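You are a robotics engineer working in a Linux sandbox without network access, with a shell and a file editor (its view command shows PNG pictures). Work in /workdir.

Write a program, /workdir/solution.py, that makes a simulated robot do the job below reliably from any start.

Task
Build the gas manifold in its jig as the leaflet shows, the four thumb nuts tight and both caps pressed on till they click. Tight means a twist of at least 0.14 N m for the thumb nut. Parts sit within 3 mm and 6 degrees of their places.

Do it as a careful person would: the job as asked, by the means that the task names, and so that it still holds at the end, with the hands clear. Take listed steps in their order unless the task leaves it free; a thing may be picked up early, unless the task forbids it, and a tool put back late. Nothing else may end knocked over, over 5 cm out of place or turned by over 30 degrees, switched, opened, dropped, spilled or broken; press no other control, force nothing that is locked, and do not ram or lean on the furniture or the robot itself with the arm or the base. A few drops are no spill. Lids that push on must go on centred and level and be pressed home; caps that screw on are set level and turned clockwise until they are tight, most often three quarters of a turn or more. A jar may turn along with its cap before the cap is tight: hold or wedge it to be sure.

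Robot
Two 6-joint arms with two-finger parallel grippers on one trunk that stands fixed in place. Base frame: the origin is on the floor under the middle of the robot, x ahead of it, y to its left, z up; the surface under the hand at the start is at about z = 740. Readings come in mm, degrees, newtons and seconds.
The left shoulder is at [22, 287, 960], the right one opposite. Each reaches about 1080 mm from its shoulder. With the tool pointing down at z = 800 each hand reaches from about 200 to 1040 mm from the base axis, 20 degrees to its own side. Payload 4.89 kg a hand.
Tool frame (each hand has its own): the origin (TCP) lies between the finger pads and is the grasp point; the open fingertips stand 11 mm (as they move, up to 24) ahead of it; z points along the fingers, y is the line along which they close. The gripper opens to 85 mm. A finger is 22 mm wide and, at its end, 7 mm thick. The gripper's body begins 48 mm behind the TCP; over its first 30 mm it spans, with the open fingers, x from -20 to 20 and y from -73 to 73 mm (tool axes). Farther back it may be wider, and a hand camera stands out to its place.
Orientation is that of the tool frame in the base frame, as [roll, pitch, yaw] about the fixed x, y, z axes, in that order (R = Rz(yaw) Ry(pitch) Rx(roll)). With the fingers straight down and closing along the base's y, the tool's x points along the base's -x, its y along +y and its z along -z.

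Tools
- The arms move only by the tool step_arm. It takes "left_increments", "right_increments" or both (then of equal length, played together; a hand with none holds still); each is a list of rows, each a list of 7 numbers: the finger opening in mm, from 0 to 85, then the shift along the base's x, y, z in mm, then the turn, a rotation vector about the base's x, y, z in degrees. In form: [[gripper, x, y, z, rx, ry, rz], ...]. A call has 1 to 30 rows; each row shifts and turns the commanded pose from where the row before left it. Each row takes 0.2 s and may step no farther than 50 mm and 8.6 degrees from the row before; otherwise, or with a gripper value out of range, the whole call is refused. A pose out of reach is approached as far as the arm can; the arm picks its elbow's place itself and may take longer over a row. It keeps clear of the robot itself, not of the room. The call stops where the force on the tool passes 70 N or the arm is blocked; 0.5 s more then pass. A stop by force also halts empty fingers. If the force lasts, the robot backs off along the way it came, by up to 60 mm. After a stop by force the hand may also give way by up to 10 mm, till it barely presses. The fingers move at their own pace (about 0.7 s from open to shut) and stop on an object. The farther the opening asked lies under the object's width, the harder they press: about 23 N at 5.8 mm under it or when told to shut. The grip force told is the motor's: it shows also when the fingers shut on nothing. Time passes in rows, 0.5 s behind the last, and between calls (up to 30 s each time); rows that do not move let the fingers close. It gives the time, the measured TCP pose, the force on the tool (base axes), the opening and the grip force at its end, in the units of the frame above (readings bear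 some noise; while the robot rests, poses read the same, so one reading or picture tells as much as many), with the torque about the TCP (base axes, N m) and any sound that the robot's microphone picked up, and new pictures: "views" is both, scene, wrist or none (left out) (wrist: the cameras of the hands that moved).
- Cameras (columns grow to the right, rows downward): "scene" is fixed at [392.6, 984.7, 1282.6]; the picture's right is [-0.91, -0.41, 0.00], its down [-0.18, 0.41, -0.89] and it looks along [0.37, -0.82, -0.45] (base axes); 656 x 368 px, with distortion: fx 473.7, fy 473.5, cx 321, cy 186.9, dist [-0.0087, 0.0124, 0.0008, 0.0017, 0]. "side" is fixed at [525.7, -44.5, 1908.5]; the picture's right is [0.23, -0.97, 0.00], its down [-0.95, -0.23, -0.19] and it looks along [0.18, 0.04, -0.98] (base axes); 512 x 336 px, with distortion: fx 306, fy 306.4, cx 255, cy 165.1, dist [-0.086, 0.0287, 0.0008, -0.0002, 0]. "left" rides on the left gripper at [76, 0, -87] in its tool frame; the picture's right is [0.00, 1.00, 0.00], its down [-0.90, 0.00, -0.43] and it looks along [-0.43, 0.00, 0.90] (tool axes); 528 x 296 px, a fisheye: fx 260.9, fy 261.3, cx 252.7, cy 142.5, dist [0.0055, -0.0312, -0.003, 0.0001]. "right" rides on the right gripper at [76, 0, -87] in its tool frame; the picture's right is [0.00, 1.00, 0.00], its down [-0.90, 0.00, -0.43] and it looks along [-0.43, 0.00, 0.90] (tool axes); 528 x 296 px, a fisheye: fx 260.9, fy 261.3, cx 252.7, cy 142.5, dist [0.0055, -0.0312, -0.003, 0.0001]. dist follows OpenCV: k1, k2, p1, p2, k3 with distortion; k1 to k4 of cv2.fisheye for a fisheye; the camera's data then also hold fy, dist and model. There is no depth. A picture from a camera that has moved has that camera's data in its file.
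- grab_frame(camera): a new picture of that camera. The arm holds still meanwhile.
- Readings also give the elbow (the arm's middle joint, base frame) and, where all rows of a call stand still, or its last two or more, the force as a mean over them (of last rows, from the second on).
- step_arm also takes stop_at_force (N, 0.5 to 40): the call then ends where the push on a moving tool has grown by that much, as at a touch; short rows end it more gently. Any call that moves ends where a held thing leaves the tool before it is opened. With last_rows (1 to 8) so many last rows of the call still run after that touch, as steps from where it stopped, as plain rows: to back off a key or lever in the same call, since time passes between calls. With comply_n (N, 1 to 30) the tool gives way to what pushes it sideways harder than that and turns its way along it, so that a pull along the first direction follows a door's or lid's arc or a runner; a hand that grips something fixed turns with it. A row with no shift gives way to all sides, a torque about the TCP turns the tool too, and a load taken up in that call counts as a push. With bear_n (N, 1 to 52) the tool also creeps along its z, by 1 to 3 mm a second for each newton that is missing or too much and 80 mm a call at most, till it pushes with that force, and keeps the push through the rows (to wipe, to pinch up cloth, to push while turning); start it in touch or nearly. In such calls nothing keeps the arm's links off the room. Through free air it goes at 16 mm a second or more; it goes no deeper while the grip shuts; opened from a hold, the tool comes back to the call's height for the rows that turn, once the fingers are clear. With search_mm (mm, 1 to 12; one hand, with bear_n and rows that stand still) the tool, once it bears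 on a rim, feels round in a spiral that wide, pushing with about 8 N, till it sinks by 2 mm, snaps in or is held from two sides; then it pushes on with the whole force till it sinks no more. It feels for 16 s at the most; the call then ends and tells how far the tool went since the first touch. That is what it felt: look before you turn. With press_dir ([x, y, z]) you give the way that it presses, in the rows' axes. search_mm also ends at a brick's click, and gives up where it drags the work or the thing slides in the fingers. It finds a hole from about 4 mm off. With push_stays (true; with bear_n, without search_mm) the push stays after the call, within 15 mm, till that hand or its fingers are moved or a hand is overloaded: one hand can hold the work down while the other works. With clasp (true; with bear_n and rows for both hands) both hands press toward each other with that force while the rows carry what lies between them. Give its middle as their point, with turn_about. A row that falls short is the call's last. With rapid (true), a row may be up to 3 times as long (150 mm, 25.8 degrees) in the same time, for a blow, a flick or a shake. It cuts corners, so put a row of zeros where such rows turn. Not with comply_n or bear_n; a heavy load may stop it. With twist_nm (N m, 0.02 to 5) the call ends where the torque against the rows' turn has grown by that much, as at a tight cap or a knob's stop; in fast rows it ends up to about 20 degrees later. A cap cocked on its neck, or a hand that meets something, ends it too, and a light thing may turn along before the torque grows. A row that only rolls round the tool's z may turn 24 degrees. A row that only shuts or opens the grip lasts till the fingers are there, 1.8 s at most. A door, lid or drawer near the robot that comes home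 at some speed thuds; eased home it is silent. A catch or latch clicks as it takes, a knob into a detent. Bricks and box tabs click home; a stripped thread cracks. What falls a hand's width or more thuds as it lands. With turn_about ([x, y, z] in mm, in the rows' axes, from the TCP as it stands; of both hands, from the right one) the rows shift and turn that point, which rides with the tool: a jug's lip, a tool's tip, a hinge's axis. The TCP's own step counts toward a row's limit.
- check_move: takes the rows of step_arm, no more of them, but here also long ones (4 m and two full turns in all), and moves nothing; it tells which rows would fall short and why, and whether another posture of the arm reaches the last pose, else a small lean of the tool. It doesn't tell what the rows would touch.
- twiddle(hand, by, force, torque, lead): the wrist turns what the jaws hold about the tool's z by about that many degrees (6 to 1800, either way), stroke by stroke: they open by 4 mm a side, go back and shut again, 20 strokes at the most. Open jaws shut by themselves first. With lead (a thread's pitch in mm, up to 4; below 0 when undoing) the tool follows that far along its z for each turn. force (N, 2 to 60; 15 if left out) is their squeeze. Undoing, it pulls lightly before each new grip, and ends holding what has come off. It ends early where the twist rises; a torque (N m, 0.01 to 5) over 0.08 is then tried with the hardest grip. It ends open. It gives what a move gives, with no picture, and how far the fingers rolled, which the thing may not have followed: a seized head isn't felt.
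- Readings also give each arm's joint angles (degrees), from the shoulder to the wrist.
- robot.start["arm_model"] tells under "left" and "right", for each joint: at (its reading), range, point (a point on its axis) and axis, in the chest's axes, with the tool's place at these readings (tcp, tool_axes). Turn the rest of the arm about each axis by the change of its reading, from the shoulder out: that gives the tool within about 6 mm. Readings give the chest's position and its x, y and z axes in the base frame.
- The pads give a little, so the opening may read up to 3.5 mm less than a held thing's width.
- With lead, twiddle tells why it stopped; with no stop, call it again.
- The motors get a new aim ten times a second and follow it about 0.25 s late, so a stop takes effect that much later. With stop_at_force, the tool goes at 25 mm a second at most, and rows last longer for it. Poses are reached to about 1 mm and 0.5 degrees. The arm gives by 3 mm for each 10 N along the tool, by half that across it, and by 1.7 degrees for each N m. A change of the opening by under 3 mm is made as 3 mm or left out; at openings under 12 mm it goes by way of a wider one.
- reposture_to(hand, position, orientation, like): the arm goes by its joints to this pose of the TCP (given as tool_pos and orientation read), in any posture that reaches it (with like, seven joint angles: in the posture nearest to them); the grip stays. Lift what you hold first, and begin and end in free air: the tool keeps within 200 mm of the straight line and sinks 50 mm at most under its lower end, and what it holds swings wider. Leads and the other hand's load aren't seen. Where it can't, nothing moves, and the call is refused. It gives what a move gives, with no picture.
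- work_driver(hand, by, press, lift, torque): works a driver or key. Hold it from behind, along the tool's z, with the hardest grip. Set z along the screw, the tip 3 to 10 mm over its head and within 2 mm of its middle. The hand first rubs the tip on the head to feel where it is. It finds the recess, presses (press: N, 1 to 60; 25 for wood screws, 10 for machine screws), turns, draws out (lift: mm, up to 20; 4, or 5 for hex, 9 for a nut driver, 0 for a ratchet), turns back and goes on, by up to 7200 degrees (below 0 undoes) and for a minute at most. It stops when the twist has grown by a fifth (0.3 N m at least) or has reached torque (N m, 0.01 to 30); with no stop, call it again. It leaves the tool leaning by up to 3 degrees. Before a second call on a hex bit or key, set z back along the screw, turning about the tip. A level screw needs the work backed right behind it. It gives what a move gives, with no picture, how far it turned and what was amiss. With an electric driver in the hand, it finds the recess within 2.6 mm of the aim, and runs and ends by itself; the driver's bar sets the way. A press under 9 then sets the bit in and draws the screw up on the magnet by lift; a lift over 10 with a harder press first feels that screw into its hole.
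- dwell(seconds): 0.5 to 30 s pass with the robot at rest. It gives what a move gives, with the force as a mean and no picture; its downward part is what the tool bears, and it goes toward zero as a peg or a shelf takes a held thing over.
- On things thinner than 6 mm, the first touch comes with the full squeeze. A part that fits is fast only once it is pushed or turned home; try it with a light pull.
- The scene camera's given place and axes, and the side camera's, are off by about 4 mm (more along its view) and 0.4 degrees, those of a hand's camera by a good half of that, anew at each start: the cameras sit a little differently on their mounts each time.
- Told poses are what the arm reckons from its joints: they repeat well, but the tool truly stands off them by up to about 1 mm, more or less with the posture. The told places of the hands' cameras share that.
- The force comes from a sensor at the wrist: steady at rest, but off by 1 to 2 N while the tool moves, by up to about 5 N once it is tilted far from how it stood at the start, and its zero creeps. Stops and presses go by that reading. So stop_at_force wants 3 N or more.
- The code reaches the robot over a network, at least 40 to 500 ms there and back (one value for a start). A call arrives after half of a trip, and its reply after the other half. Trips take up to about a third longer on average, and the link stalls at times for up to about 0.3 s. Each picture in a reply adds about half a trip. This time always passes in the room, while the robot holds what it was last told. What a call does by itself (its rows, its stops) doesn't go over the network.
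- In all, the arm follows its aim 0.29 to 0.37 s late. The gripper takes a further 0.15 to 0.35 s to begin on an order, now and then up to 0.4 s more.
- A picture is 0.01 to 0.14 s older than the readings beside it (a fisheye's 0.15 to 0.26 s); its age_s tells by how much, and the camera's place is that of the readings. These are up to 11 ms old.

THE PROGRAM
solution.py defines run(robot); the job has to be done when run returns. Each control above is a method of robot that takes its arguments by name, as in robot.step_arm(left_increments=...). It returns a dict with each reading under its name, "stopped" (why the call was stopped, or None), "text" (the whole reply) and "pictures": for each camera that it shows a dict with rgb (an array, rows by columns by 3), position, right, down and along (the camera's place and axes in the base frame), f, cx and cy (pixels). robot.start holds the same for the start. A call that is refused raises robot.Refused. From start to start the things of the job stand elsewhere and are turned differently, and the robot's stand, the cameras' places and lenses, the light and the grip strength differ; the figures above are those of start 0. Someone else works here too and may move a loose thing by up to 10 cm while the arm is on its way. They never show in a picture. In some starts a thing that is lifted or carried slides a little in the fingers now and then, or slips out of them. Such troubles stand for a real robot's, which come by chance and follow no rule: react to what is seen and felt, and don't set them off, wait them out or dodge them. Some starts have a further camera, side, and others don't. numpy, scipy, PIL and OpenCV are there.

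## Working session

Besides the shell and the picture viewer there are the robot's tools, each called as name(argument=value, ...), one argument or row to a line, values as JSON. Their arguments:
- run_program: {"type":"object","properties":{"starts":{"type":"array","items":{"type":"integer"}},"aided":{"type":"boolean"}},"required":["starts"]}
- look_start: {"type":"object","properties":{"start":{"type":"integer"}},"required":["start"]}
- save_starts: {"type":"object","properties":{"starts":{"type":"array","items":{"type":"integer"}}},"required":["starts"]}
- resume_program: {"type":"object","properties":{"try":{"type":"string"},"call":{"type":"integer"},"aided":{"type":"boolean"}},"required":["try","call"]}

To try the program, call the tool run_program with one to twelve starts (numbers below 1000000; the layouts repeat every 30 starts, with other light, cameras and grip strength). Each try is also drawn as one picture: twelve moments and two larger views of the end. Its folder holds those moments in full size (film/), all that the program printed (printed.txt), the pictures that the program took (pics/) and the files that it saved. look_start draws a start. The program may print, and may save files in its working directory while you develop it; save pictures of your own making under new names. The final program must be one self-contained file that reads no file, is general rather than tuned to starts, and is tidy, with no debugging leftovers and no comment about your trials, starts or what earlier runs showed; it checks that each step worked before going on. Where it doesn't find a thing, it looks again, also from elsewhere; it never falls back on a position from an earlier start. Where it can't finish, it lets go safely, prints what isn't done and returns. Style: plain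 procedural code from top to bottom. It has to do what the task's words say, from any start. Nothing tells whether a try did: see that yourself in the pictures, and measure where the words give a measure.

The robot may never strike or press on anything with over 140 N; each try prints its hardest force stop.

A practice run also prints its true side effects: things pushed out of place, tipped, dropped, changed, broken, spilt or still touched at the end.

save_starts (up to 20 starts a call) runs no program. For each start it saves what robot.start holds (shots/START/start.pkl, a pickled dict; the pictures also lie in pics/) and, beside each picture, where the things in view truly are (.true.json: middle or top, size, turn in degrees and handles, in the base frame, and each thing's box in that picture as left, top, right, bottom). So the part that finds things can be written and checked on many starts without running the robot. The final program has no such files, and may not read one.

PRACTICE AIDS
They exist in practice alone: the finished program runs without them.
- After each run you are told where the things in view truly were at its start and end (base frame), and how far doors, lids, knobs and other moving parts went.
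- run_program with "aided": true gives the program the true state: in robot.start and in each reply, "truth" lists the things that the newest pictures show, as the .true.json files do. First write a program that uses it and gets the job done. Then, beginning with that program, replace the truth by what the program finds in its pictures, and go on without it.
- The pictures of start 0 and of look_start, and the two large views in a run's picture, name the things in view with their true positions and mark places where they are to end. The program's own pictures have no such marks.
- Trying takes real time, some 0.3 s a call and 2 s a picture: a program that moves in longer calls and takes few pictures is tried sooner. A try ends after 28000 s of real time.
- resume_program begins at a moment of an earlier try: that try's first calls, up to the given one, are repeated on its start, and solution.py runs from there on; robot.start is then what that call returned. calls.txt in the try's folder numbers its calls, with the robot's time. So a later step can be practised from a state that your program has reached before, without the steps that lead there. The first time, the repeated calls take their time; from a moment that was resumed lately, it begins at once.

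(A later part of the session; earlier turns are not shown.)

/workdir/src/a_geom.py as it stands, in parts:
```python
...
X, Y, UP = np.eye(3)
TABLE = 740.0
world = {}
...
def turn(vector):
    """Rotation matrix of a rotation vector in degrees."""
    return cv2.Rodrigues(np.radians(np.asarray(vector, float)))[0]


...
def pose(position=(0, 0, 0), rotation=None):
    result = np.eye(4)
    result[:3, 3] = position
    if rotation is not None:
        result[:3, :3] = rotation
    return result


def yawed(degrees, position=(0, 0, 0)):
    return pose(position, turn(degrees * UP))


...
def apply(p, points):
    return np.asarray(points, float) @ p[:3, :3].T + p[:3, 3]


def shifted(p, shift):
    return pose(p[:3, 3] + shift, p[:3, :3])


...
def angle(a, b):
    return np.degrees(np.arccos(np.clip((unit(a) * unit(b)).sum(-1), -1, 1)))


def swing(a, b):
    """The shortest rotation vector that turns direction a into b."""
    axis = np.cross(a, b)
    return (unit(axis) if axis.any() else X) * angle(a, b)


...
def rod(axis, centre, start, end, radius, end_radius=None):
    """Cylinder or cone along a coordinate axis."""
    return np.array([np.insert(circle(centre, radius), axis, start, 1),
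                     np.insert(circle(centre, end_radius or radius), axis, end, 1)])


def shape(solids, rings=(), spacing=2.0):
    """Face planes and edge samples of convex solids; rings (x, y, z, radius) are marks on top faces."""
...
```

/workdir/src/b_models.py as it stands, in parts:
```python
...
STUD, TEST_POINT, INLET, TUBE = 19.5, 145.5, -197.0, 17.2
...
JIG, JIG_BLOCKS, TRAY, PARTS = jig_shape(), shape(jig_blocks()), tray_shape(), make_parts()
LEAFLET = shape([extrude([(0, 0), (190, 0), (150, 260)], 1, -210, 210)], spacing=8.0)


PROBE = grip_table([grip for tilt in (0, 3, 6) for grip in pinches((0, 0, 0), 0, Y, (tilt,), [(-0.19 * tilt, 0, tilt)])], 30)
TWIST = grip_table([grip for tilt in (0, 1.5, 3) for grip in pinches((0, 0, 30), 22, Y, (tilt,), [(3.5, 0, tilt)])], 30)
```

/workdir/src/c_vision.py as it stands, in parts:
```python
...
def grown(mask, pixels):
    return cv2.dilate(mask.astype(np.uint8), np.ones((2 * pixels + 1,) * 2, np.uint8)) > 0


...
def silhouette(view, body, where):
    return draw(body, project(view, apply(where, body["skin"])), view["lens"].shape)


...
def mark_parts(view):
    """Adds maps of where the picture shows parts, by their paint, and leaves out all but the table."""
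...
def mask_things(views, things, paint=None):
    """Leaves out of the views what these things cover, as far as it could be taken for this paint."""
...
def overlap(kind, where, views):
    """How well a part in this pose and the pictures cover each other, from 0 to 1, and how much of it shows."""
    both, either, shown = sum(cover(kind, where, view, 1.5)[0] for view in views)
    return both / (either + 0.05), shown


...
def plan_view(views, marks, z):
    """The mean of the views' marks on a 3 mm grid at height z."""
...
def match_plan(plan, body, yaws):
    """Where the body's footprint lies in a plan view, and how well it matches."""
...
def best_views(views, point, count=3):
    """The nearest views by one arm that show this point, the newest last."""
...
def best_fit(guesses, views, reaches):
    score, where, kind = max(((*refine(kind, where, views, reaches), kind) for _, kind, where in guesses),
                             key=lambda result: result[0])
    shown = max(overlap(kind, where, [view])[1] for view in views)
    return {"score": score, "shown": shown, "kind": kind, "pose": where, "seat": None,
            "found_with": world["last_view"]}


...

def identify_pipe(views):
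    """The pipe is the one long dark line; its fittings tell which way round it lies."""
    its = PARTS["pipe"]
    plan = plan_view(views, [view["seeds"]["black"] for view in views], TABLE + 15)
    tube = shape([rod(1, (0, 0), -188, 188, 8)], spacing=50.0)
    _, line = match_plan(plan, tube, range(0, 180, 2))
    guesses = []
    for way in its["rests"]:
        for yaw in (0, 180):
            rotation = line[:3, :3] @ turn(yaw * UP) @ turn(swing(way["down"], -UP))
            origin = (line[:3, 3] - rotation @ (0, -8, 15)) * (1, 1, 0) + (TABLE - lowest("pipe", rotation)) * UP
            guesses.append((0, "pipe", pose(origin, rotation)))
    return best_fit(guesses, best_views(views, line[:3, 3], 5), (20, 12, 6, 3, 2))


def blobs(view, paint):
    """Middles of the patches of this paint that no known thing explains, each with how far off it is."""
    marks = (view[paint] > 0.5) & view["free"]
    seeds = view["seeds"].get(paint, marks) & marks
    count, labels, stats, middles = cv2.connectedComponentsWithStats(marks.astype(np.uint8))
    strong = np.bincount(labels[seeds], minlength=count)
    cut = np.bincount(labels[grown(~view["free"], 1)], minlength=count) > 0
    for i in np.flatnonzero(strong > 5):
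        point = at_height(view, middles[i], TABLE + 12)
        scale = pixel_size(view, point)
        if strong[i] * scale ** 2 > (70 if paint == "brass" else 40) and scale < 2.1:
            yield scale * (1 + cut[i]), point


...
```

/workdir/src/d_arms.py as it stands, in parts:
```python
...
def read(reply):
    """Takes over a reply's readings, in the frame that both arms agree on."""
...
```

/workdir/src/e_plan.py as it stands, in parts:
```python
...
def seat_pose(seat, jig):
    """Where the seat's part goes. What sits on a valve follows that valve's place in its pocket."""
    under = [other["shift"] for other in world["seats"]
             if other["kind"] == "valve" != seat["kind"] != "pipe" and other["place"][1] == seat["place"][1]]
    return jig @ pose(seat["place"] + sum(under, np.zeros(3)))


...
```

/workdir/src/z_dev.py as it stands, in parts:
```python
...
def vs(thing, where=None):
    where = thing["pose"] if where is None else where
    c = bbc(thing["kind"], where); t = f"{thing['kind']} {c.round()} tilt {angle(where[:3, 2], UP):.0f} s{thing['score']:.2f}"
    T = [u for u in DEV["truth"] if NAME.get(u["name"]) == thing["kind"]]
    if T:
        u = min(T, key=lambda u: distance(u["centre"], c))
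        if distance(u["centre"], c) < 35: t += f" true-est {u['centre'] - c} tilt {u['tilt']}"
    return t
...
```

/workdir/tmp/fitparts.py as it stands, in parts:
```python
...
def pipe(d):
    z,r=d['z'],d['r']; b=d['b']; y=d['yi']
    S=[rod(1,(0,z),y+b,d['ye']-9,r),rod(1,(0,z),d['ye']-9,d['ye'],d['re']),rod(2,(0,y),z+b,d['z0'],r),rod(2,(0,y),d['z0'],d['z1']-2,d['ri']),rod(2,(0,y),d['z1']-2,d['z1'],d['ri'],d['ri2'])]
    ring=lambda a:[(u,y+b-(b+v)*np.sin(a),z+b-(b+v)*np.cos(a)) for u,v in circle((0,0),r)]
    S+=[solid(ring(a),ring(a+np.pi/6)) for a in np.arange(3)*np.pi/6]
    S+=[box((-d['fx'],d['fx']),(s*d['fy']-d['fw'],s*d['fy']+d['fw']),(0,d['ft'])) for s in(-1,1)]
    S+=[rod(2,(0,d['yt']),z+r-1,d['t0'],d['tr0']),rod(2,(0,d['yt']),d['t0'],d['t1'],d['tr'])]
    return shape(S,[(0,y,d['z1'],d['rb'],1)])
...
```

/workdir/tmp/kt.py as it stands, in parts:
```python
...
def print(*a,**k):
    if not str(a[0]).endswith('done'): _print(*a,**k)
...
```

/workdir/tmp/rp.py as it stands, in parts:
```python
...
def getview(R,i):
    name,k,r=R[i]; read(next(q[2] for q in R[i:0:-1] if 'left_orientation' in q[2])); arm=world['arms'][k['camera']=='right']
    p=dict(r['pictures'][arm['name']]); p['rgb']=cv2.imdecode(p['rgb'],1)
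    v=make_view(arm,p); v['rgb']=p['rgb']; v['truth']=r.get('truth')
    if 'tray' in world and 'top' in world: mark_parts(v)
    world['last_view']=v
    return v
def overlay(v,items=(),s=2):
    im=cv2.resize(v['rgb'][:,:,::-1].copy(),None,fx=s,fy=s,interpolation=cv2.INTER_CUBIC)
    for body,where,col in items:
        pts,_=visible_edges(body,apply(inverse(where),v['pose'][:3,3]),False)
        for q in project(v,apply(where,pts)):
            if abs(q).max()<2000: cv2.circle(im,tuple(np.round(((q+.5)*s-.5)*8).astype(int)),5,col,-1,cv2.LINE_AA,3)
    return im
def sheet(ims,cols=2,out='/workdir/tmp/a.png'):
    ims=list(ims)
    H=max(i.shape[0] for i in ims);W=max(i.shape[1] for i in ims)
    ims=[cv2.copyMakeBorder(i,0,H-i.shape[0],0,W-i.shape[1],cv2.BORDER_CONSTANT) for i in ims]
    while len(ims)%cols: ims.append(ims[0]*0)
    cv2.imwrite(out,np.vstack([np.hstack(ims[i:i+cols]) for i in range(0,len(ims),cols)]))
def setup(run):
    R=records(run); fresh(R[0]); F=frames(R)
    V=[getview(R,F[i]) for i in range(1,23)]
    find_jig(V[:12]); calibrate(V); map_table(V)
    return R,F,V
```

```bash
cd /workdir; cp -r src tmp/src_v014b; python - <<'EOF'
import re
p='src/c_vision.py'; s=open(p).read()
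a=s.index('def identify_pipe'); b=s.index('def blobs')
s=s[:a]+'''def fit_pipe(poses, views, reaches):
    """The best fit from these poses, each first slid along the pipe to where it covers the marks best."""
    guesses = [max(((overlap("pipe", where @ pose(y * Y), views)[0], "pipe", where @ pose(y * Y))
                    for y in range(-36, 37, 6)), key=lambda guess: guess[0]) for where in poses]
    return best_fit(guesses, views, reaches)


def identify_pipe(views):
    """The pipe is the one long dark line; its fittings tell which way round it lies."""
    tube, marks, lines = shape([rod(1, (0, 0), -188, 188, 8)], spacing=50.0), [v["seeds"]["black"] for v in views], []
    for height in (TUBE, 34, 50):
        score, line = match_plan(plan_view(views, marks, TABLE + height), tube, range(0, 180, 2))
        lines.append((score, shifted(line, height * UP)))
    line = max(lines, key=lambda option: option[0])[1]
    poses = [line @ yawed(yaw) @ pose(rotation=turn(swing(way["down"], -UP))) @ pose((0, 12, -TUBE))
             for way in PARTS["pipe"]["rests"] for yaw in (0, 180)]
    return fit_pipe(poses, best_views(views, line[:3, 3], 5), (12, 6, 3, 2))


'''+s[b:]
open(p,'w').write(s)
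EOF
cat > tmp/pt.py <<'EOF'
exec(open('rp.py').read())
import glob
def bbc(kind, where):
    s = PARTS[kind]["body"]["skin"]; return apply(where, (s.min(0) + s.max(0)) / 2)
def truth(V,name):
    for v in V[::-1]:
        for u in v['truth'] or []:
            if u['name']==name: return u
for run in sys.argv[1:]:
    R,F,V=setup(run)
    for v in V: mark_parts(v)
    t=time.time(); p=identify_pipe(V); u=truth(V,'manifold pipe')
    c=bbc('pipe',p['pose']); e=(np.array(u['centre'])-c) if u else np.zeros(3)
    print(run,c.round(),f"{p['score']:.2f} tilt {angle(p['pose'][:3,2],UP):.0f}",'err in pipe frame',e@p['pose'][:3,:3], u and u['tilt'],f'{time.time()-t:.1f}s',flush=True)
EOF
cd tmp; R=$(cd ../runs; ls -d 014* 015* 016*); (python pt.py $(echo $R | cut -d' ' -f1-11) > o1.txt &  python pt.py $(echo $R | cut -d' ' -f12-) > o2.txt; wait); cat o1.txt o2.txt
```

```text
014_start18 [940.  14. 773.] 0.72 tilt 0 err in pipe frame [-1.4   1.07 -0.14] 0 6.9s
014_start28 [942. 211. 773.] 0.68 tilt 0 err in pipe frame [-0.86  0.64 -0.24] 0 7.5s
014_start6 [1005.  352.  773.] 0.64 tilt 0 err in pipe frame [ 0.42 25.96 -0.3 ] 0 7.5s
014_start9 [912. 170. 773.] 0.69 tilt 0 err in pipe frame [-0.36 -0.11 -0.03] 0 11.5s
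015_start12 [931. 133. 773.] 0.68 tilt 0 err in pipe frame [-1.43 -0.86  0.02] 0 7.6s
015_start14 [981.  99. 773.] 0.73 tilt 0 err in pipe frame [-0.73  0.05  0.08] 0 9.9s
015_start15 [943.  88. 773.] 0.68 tilt 0 err in pipe frame [ 1.42  0.09 -0.07] 0 6.8s
015_start16 [941.  94. 773.] 0.75 tilt 0 err in pipe frame [0.41 0.77 0.21] 0 9.3s
015_start17 [964. -60. 773.] 0.71 tilt 0 err in pipe frame [-0.76  0.16  0.11] 0 5.9s
015_start19 [967.  10. 773.] 0.70 tilt 0 err in pipe frame [0.52 0.23 0.16] 0 8.1s
015_start2 [914.  26. 773.] 0.65 tilt 0 err in pipe frame [-2.5   0.39 -0.07] 0 3.5s
015_start3 [930. 210. 773.] 0.73 tilt 0 err in pipe frame [-0.6   0.75  0.03] 0 7.9s
015_start4 [931.  99. 773.] 0.75 tilt 0 err in pipe frame [-1.03 -0.05  0.01] 0 6.8s
015_start5 [954. 150. 773.] 0.73 tilt 0 err in pipe frame [-0.84  0.84 -0.07] 0 5.1s
015_start7 [924.  72. 773.] 0.72 tilt 0 err in pipe frame [-0.98  0.75 -0.06] 0 6.5s
015_start8 [946.  90. 773.] 0.70 tilt 0 err in pipe frame [-0.6  -0.23  0.15] 0 8.3s
016_start21 [957.  78. 773.] 0.71 tilt 0 err in pipe frame [ 1.16 -0.72 -0.02] 0 6.0s
016_start22 [931.  50. 773.] 0.72 tilt 0 err in pipe frame [-1.3  -0.55 -0.13] 0 6.4s
016_start23 [918. -19. 773.] 0.73 tilt 0 err in pipe frame [-0.66  0.24  0.12] 0 9.2s
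016_start25 [922. 160. 773.] 0.72 tilt 0 err in pipe frame [ 1.58  0.33 -0.19] 0 6.2s
016_start27 [939.  92. 773.] 0.71 tilt 0 err in pipe frame [-0.65 -0.62 -0.11] 0 7.2s
016_start29 [918. 141. 773.] 0.71 tilt 0 err in pipe frame [-0.73  0.86 -0.05] 0 7.3s
```

```bash
cd /workdir/tmp; cat > t1.py <<'EOF'
exec(open('rp.py').read())
R,F,V=setup('014_start6')
for v in V: mark_parts(v)
p=identify_pipe(V); vs=best_views(V,p['pose'][:3,3],5)
print(world['leaflet'][:3,3])
for y in range(-40,41,10): print(y, overlap('pipe',p['pose']@pose(y*Y),vs))
ims=[]
for v in vs[:3]:
    ims.append(overlay(v,[(PARTS['pipe']['body'],p['pose'],(0,255,0))],1.5))
    m=np.dstack([v['usable']*120,v['black']*255*v['known'],v['known']*0]).astype(np.uint8); ims.append(cv2.resize(m,None,fx=1.5,fy=1.5))
sheet(ims)
EOF
python t1.py
```

```text
[1074.55   17.49  740.  ]
-40 (np.float32(0.5490685), np.float32(3.1524396))
-30 (np.float32(0.544179), np.float32(3.199886))
-20 (np.float32(0.5295646), np.float32(3.248548))
-10 (np.float32(0.5905298), np.float32(3.3172574))
0 (np.float32(0.6411936), np.float32(3.3867438))
10 (np.float32(0.58845407), np.float32(3.4524674))
20 (np.float32(0.5442339), np.float32(3.5674367))
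30 (np.float32(0.5164997), np.float32(3.6683447))
40 (np.float32(0.49404615), np.float32(3.767373))
```

View /workdir/tmp/a.png

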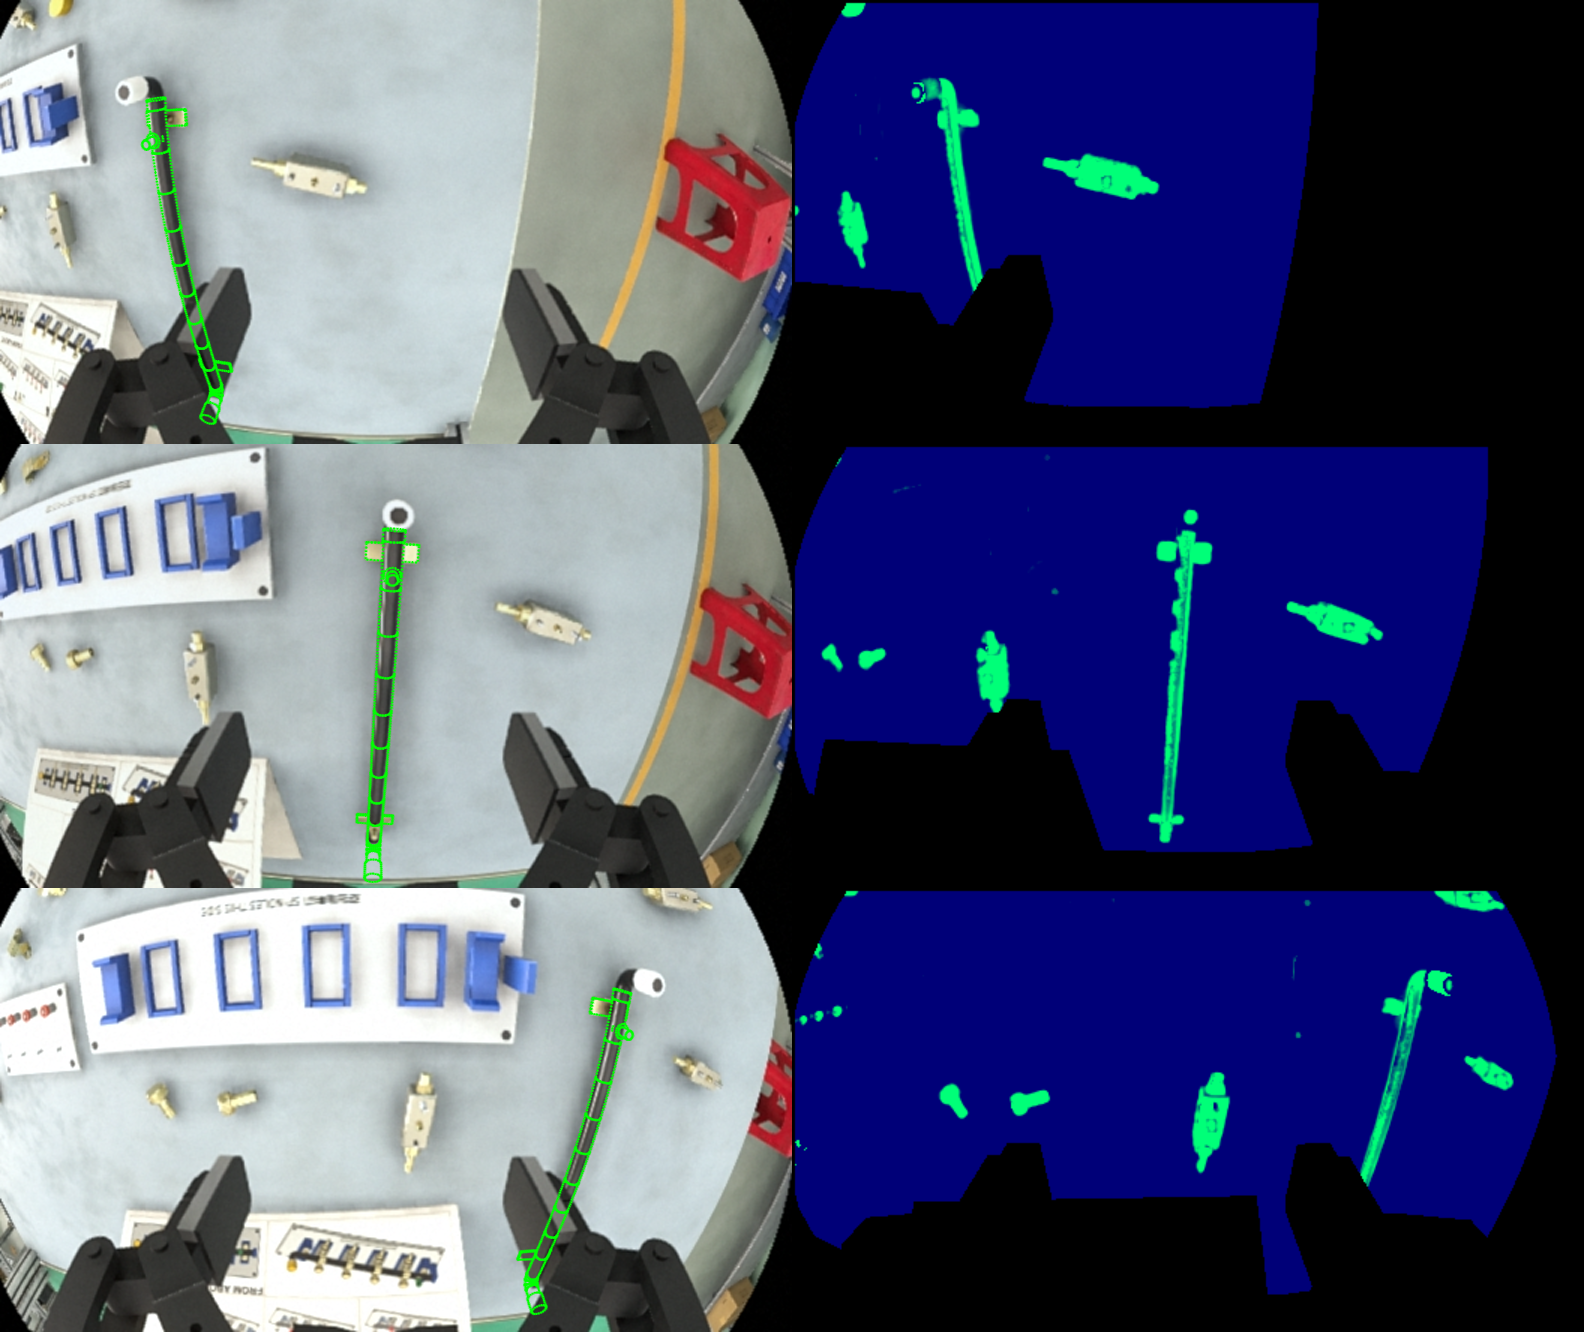

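```bash
cd /workdir/tmp; cat > cache.py <<'EOF'
exec(open('rp.py').read())
for run in sys.argv[1:]:
    R,F,V=setup(run)
    for v in V: mark_parts(v)
    p=identify_pipe(V)
    if run=='014_start6': p['pose']=p['pose']@yawed(180)
    vs=best_views(V,p['pose'][:3,3],5)
    col=shape([rod(2,(0,INLET),46,66,9)]); out=[]
    for v in vs:
        m=silhouette(v,col,p['pose'])&v['usable']
        if m.sum()>40:
            c=v['colours'][m]; c=c[c[:,0]>-0.6]
            ring=grown(m,8)&~grown(m,4)&v['usable']; r=np.median(v['colours'][ring],0)
            out.append((np.median(c,0)[:2].round(2),r[:2].round(2),v['black'][m].mean().round(1)))
    print(run,f"{overlap('pipe',p['pose'],vs)[0]:.2f} flipped {overlap('pipe',p['pose']@yawed(180),vs)[0]:.2f}",*[f"{a}{b} {c:.1f} |" for a,b,c in out[:4]],flush=True)
EOF
R=$(cd ../runs; ls -d 014* 015* 016*); (python cache.py $(echo $R | cut -d' ' -f1-11) > o1.txt &  python cache.py $(echo $R | cut -d' ' -f12-) > o2.txt; wait); cat o1.txt o2.txt
```

```text
014_start18 0.72 flipped 0.67 [0.2  0.08][0.11 0.  ] 0.7 | [0.24 0.08][0.14 0.01] 0.8 |
014_start28 0.70 flipped 0.63 [0.23 0.08][-0.18  0.01] 0.7 | [0.18 0.09][0.08 0.  ] 0.9 |
014_start6 0.64 flipped 0.64 [0.09 0.06][-0.08  0.  ] 0.5 | [0.19 0.02][-0.17  0.  ] 0.2 | [0.18 0.03][-0.1  -0.01] 0.7 | [0.3  0.02][-0.07 -0.01] 0.1 |
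014_start9 0.69 flipped 0.61 [0.1  0.08][0.04 0.  ] 0.7 | [0.17 0.08][0.03 0.  ] 0.8 | [0.18 0.08][0.08 0.  ] 0.8 |
015_start12 0.68 flipped 0.64 [0.15 0.07][0.04 0.  ] 0.6 | [0.19 0.08][0.09 0.  ] 0.8 |
015_start14 0.73 flipped 0.67 [0.15 0.07][0.12 0.  ] 0.6 | [0.16 0.06][0.05 0.01] 0.4 | [0.17 0.08][0.1 0. ] 0.7 |
015_start15 0.68 flipped 0.65 [0.22 0.11][ 0.06 -0.  ] 1.0 | [0.31 0.13][ 0.02 -0.  ] 1.0 |
015_start16 0.75 flipped 0.68 [0.34 0.13][-0.16  0.  ] 0.9 | [0.32 0.13][-0.03 -0.  ] 0.9 |
015_start17 0.71 flipped 0.66 [0.18 0.07][-0.12  0.01] 0.6 | [0.12 0.08][-0.07  0.01] 0.8 |
015_start19 0.69 flipped 0.66
015_start2 0.66 flipped 0.61 [0.34 0.08][0.24 0.01] 0.7 | [0.34 0.09][0.24 0.01] 0.8 |
015_start3 0.73 flipped 0.68
015_start4 0.75 flipped 0.66 [0.13 0.07][0.1  0.01] 0.6 | [0.14 0.06][0.04 0.  ] 0.5 | [0.14 0.07][0.08 0.  ] 0.8 |
015_start5 0.72 flipped 0.65 [0.24 0.07][0.15 0.  ] 0.6 | [0.17 0.08][-0.06  0.  ] 0.8 | [0.24 0.08][0.12 0.  ] 0.8 |
015_start7 0.74 flipped 0.70 [0.16 0.07][ 0.07 -0.  ] 0.5 | [0.17 0.08][0.09 0.  ] 0.7 | [0.21 0.08][0.08 0.01] 0.8 |
015_start8 0.69 flipped 0.64 [0.14 0.08][0.01 0.01] 0.6 | [0.17 0.07][-0.02  0.  ] 0.5 | [0.17 0.08][0.08 0.01] 0.7 |
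016_start21 0.70 flipped 0.64 [0.13 0.08][-0.11  0.01] 0.8 | [0.2  0.07][-0.08  0.01] 0.9 | [0.19 0.07][ 0. -0.] 0.9 |
016_start22 0.72 flipped 0.64 [0.11 0.08][0.02 0.  ] 0.7 | [0.18 0.08][0.05 0.  ] 0.7 |
016_start23 0.74 flipped 0.68 [0.3  0.07][-0.02  0.  ] 0.9 | [0.19 0.07][0.02 0.  ] 0.7 | [0.26 0.08][0.11 0.  ] 0.9 |
016_start25 0.72 flipped 0.70 [0.33 0.07][ 0.1  -0.01] 0.7 |
016_start27 0.70 flipped 0.63 [0.21 0.08][0.12 0.01] 0.6 | [0.18 0.07][0.05 0.01] 0.5 | [0.21 0.08][0.12 0.01] 0.7 |
016_start29 0.71 flipped 0.66 [0.08 0.08][-0.06 -0.  ] 0.7 |
```

```bash
cd /workdir; python - <<'EOF'
p='src/c_vision.py'; s=open(p).read()
a=s.index('def fit_pipe'); b=s.index('def identify_pipe')
s=s[:a]+'''def fit_pipe(poses, views, reaches):
    """The best fit from these poses, each first slid along the pipe. The inlet tells which way round it lies."""
    def inlet_shown(where):
        marks = np.concatenate([view["black"][silhouette(view, PIPE_INLET, where) & view["free"]] for view in views])
        return (marks.sum() + 15) / (len(marks) + 50)

    near, things = best_views(views, poses[0][:3, 3], 5), []
    for where in poses:
        slid = max((where @ pose(y * Y) for y in range(-36, 37, 6)), key=lambda p: overlap("pipe", p, near)[0])
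        things.append(best_fit([(0, "pipe", slid)], near, reaches))
    return max(things, key=lambda thing: thing["score"] + 0.3 * inlet_shown(thing["pose"]))


'''+s[b:]
s=s.replace('''    """The pipe is the one long dark line; its fittings tell which way round it lies."""
    tube, marks, lines = shape([rod(1, (0, 0), -188, 188, 8)], spacing=50.0), [v["seeds"]["black"] for v in views], []
''','''    """The pipe is the one long dark line, on the table or on the jig."""
    tube, marks, lines = shape([rod(1, (0, 0), -188, 188, 8)], spacing=50.0), [v["seeds"]["black"] for v in views], []
''')
s=s.replace("return fit_pipe(poses, best_views(views, line[:3, 3], 5), (12, 6, 3, 2))","return fit_pipe(poses, views, (12, 6, 3, 2))")
open(p,'w').write(s)
p='src/b_models.py'; s=open(p).read()
s=s.replace('''spacing=8.0)


PROBE''','''spacing=8.0)
PIPE_INLET = shape([rod(2, (0, INLET), TUBE, 66.5, 8)])
PROBE''')
open(p,'w').write(s)
EOF
cd tmp; cat > t1.py <<'EOF'
exec(open('rp.py').read())
def bbc(kind, where):
    s = PARTS[kind]["body"]["skin"]; return apply(where, (s.min(0) + s.max(0)) / 2)
def inl(where,views):
    marks = np.concatenate([view["black"][silhouette(view, PIPE_INLET, where) & view["free"]] for view in views])
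    return (marks.sum() + 15) / (len(marks) + 50)
for run in sys.argv[1:]:
    R,F,V=setup(run)
    for v in V: mark_parts(v)
    t=time.time();p=identify_pipe(V)
    print(run,bbc('pipe',p['pose']).round(),f"{p['score']:.2f} inlet {inl(p['pose'],V):.2f} flipped {inl(p['pose']@yawed(180),V):.2f} {time.time()-t:.0f}s",flush=True)
EOF
R=$(cd ../runs; ls -d 014* 015* 016*); (python t1.py $(echo $R | cut -d' ' -f1-11) > o1.txt &  python t1.py $(echo $R | cut -d' ' -f12-) > o2.txt; wait); cat o1.txt o2.txt
```

```text
014_start18 [940.  14. 773.] 0.72 inlet 0.79 flipped 0.04 8s
014_start28 [942. 212. 773.] 0.70 inlet 0.74 flipped 0.03 8s
014_start6 [980. 353. 773.] 0.64 inlet 0.47 flipped 0.15 8s
014_start9 [913. 170. 773.] 0.68 inlet 0.80 flipped 0.03 8s
015_start12 [931. 133. 773.] 0.68 inlet 0.76 flipped 0.02 9s
015_start14 [981.  99. 773.] 0.73 inlet 0.72 flipped 0.15 11s
015_start15 [943.  88. 773.] 0.68 inlet 0.81 flipped 0.01 8s
015_start16 [942.  93. 773.] 0.71 inlet 0.75 flipped 0.01 10s
015_start17 [964. -60. 773.] 0.71 inlet 0.68 flipped 0.01 7s
015_start19 [967.  10. 773.] 0.70 inlet 0.76 flipped 0.01 6s
015_start2 [914.  26. 773.] 0.66 inlet 0.77 flipped 0.24 8s
015_start3 [930. 210. 773.] 0.73 inlet 0.70 flipped 0.02 8s
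015_start4 [931.  99. 773.] 0.75 inlet 0.62 flipped 0.02 9s
015_start5 [954. 150. 773.] 0.72 inlet 0.77 flipped 0.15 8s
015_start7 [924.  72. 773.] 0.73 inlet 0.71 flipped 0.03 7s
015_start8 [946.  90. 773.] 0.70 inlet 0.73 flipped 0.01 6s
016_start21 [957.  78. 773.] 0.71 inlet 0.79 flipped 0.01 6s
016_start22 [931.  50. 773.] 0.72 inlet 0.74 flipped 0.02 9s
016_start23 [918. -19. 773.] 0.74 inlet 0.77 flipped 0.03 7s
016_start25 [922. 160. 773.] 0.72 inlet 0.61 flipped 0.02 9s
016_start27 [939.  92. 773.] 0.70 inlet 0.68 flipped 0.05 9s
016_start29 [918. 141. 773.] 0.71 inlet 0.75 flipped 0.02 8s
```

```bash
cd /workdir/tmp; sed -n 101,135p ../runs/014_start6/log.txt | cut -c1-200; cat > t2.py <<'EOF'
exec(open('rp.py').read())
def bbc(kind, where):
    s = PARTS[kind]["body"]["skin"]; return apply(where, (s.min(0) + s.max(0)) / 2)
R,F,V=setup('014_start6')
for seat in world['seats'][:8]: world['things'].append({'kind':seat['kind'],'pose':seat_pose(seat,world['jig']),'seat':seat})
W=[getview(R,F[i]) for i in range(64,76)]
mask_things(W,world['things'])
p=identify_pipe(W)
print(p['score'],bbc('pipe',p['pose']),angle(p['pose'][:3,2],UP),[u for v in W for u in v['truth'] or [] if u['name']=='manifold pipe'][:1])
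sheet([overlay(v,[(PARTS['pipe']['body'],p['pose'],(0,255,0))],1.5) for v in best_views(W,p['pose'][:3,3],4)])
EOF
python t2.py
```

```text
[589 c327 p62]   descend left 5.8 lateral [ 0.2 -0.6]
[606 c328 p62]     step_arm  {'the left tool went since the first touch': [7.3, -2.0, -2.3]}
[625 c341 p63]   descend left 9.3 lateral [0.5 0.2]
[626 c342 p63] ## the pipe doesn't sit right
[628 c343 p63] plan: none for pipe []
[628 c343 p63] search pipe [804.7  62.1 773.3]
[664 c368 p75]   found test point cap [655. 436. 748.] tilt 0 s0.79 shown 1.00
[664 c368 p75]   found inlet cap [687. 229. 749.] tilt 0 s0.66 shown 1.00
[664 c368 p75]   found saddle [ 674. -211.  751.] tilt 0 s0.74 true-est [-0.7 -0.   0.5] tilt 0 shown 1.00
[664 c368 p75]   found saddle [694. -36. 751.] tilt 0 s0.79 true-est [ 0.1 -0.1  0.6] tilt 0 shown 1.00
[664 c368 p75]   found nut [ 687. -118.  749.] tilt 78 s0.86 true-est [-1.7 -0.1  0.1] tilt 78 shown 1.00
[664 c368 p75]   found nut [ 914. -416.  749.] tilt 78 s0.79 true-est [-1.3 -0.4  0.2] tilt 77 shown 1.00
[664 c368 p75]   found saddle [ 726. -279.  751.] tilt 0 s0.77 true-est [-0.7  0.   0.6] tilt 0 shown 1.00
[664 c368 p75]   found nut [929. -77. 749.] tilt 78 s0.82 shown 1.00
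[664 c368 p75]   found nut [925.   9. 749.] tilt 78 s0.84 true-est [ 0.6 -1.   0. ] tilt 77 shown 1.00
[664 c368 p75]   found saddle [ 810. -434.  751.] tilt 0 s0.74 true-est [-1.  -0.2  0.6] tilt 0 shown 1.00
[664 c368 p75] things 18 False
[664 c368 p75] plan: none for pipe []
[664 c368 p75] search pipe None
[733 c394 p87]   found test point cap [654. 436. 748.] tilt 0 s0.77 shown 0.99
[733 c394 p87]   found inlet cap [687. 230. 749.] tilt 0 s0.83 shown 1.00
[733 c394 p87]   found saddle [ 726. -279.  751.] tilt 0 s0.69 true-est [-0.5 -0.3  0.5] tilt 0 shown 1.00
[733 c394 p87]   found saddle [ 810. -434.  751.] tilt 0 s0.74 true-est [-1.2 -0.3  0.5] tilt 0 shown 1.00
[733 c394 p87]   found saddle [ 674. -211.  752.] tilt 0 s0.70 true-est [-0.6  0.3  0.5] tilt 0 shown 1.00
[733 c394 p87]   found saddle [694. -36. 752.] tilt 0 s0.65 true-est [ 0.4 -0.1  0.5] tilt 0 shown 1.00
[733 c394 p87]   found nut [ 686. -118.  749.] tilt 78 s0.84 true-est [-1.4  0.1  0.1] tilt 78 shown 1.00
[733 c394 p87]   found nut [ 914. -416.  749.] tilt 78 s0.81 true-est [-1.3  0.   0.1] tilt 77 shown 1.00
[733 c394 p87]   found nut [929. -77. 749.] tilt 78 s0.79 shown 1.00
[733 c394 p87]   found nut [925.   9. 749.] tilt 78 s0.80 true-est [ 1.  -1.2  0. ] tilt 77 shown 1.00
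[733 c394 p87] things 18 False
[733 c394 p87] plan: none for pipe []
[733 c394 p87] search pipe None
[802 c420 p99]   found test point cap [654. 436. 748.] tilt 0 s0.78 shown 1.00
[802 c420 p99]   found inlet cap [687. 230. 749.] tilt 0 s0.80 shown 1.00
[802 c420 p99]   found saddle [ 810. -434.  751.] tilt 0 s0.69 true-est [-0.9 -0.4  0.7] tilt 0 shown 1.00
0.6183249 [814.2   76.31 811.21] 0.00011459347208369784 [{'name': 'manifold pipe', 'centre': [813.0, 73.0, 813.0], 'size': [387.0, 44.0, 67.0], 'yaw': 87.0, 'tilt': 2, 'foot_top_z': [773.0, 854.0]}]
```

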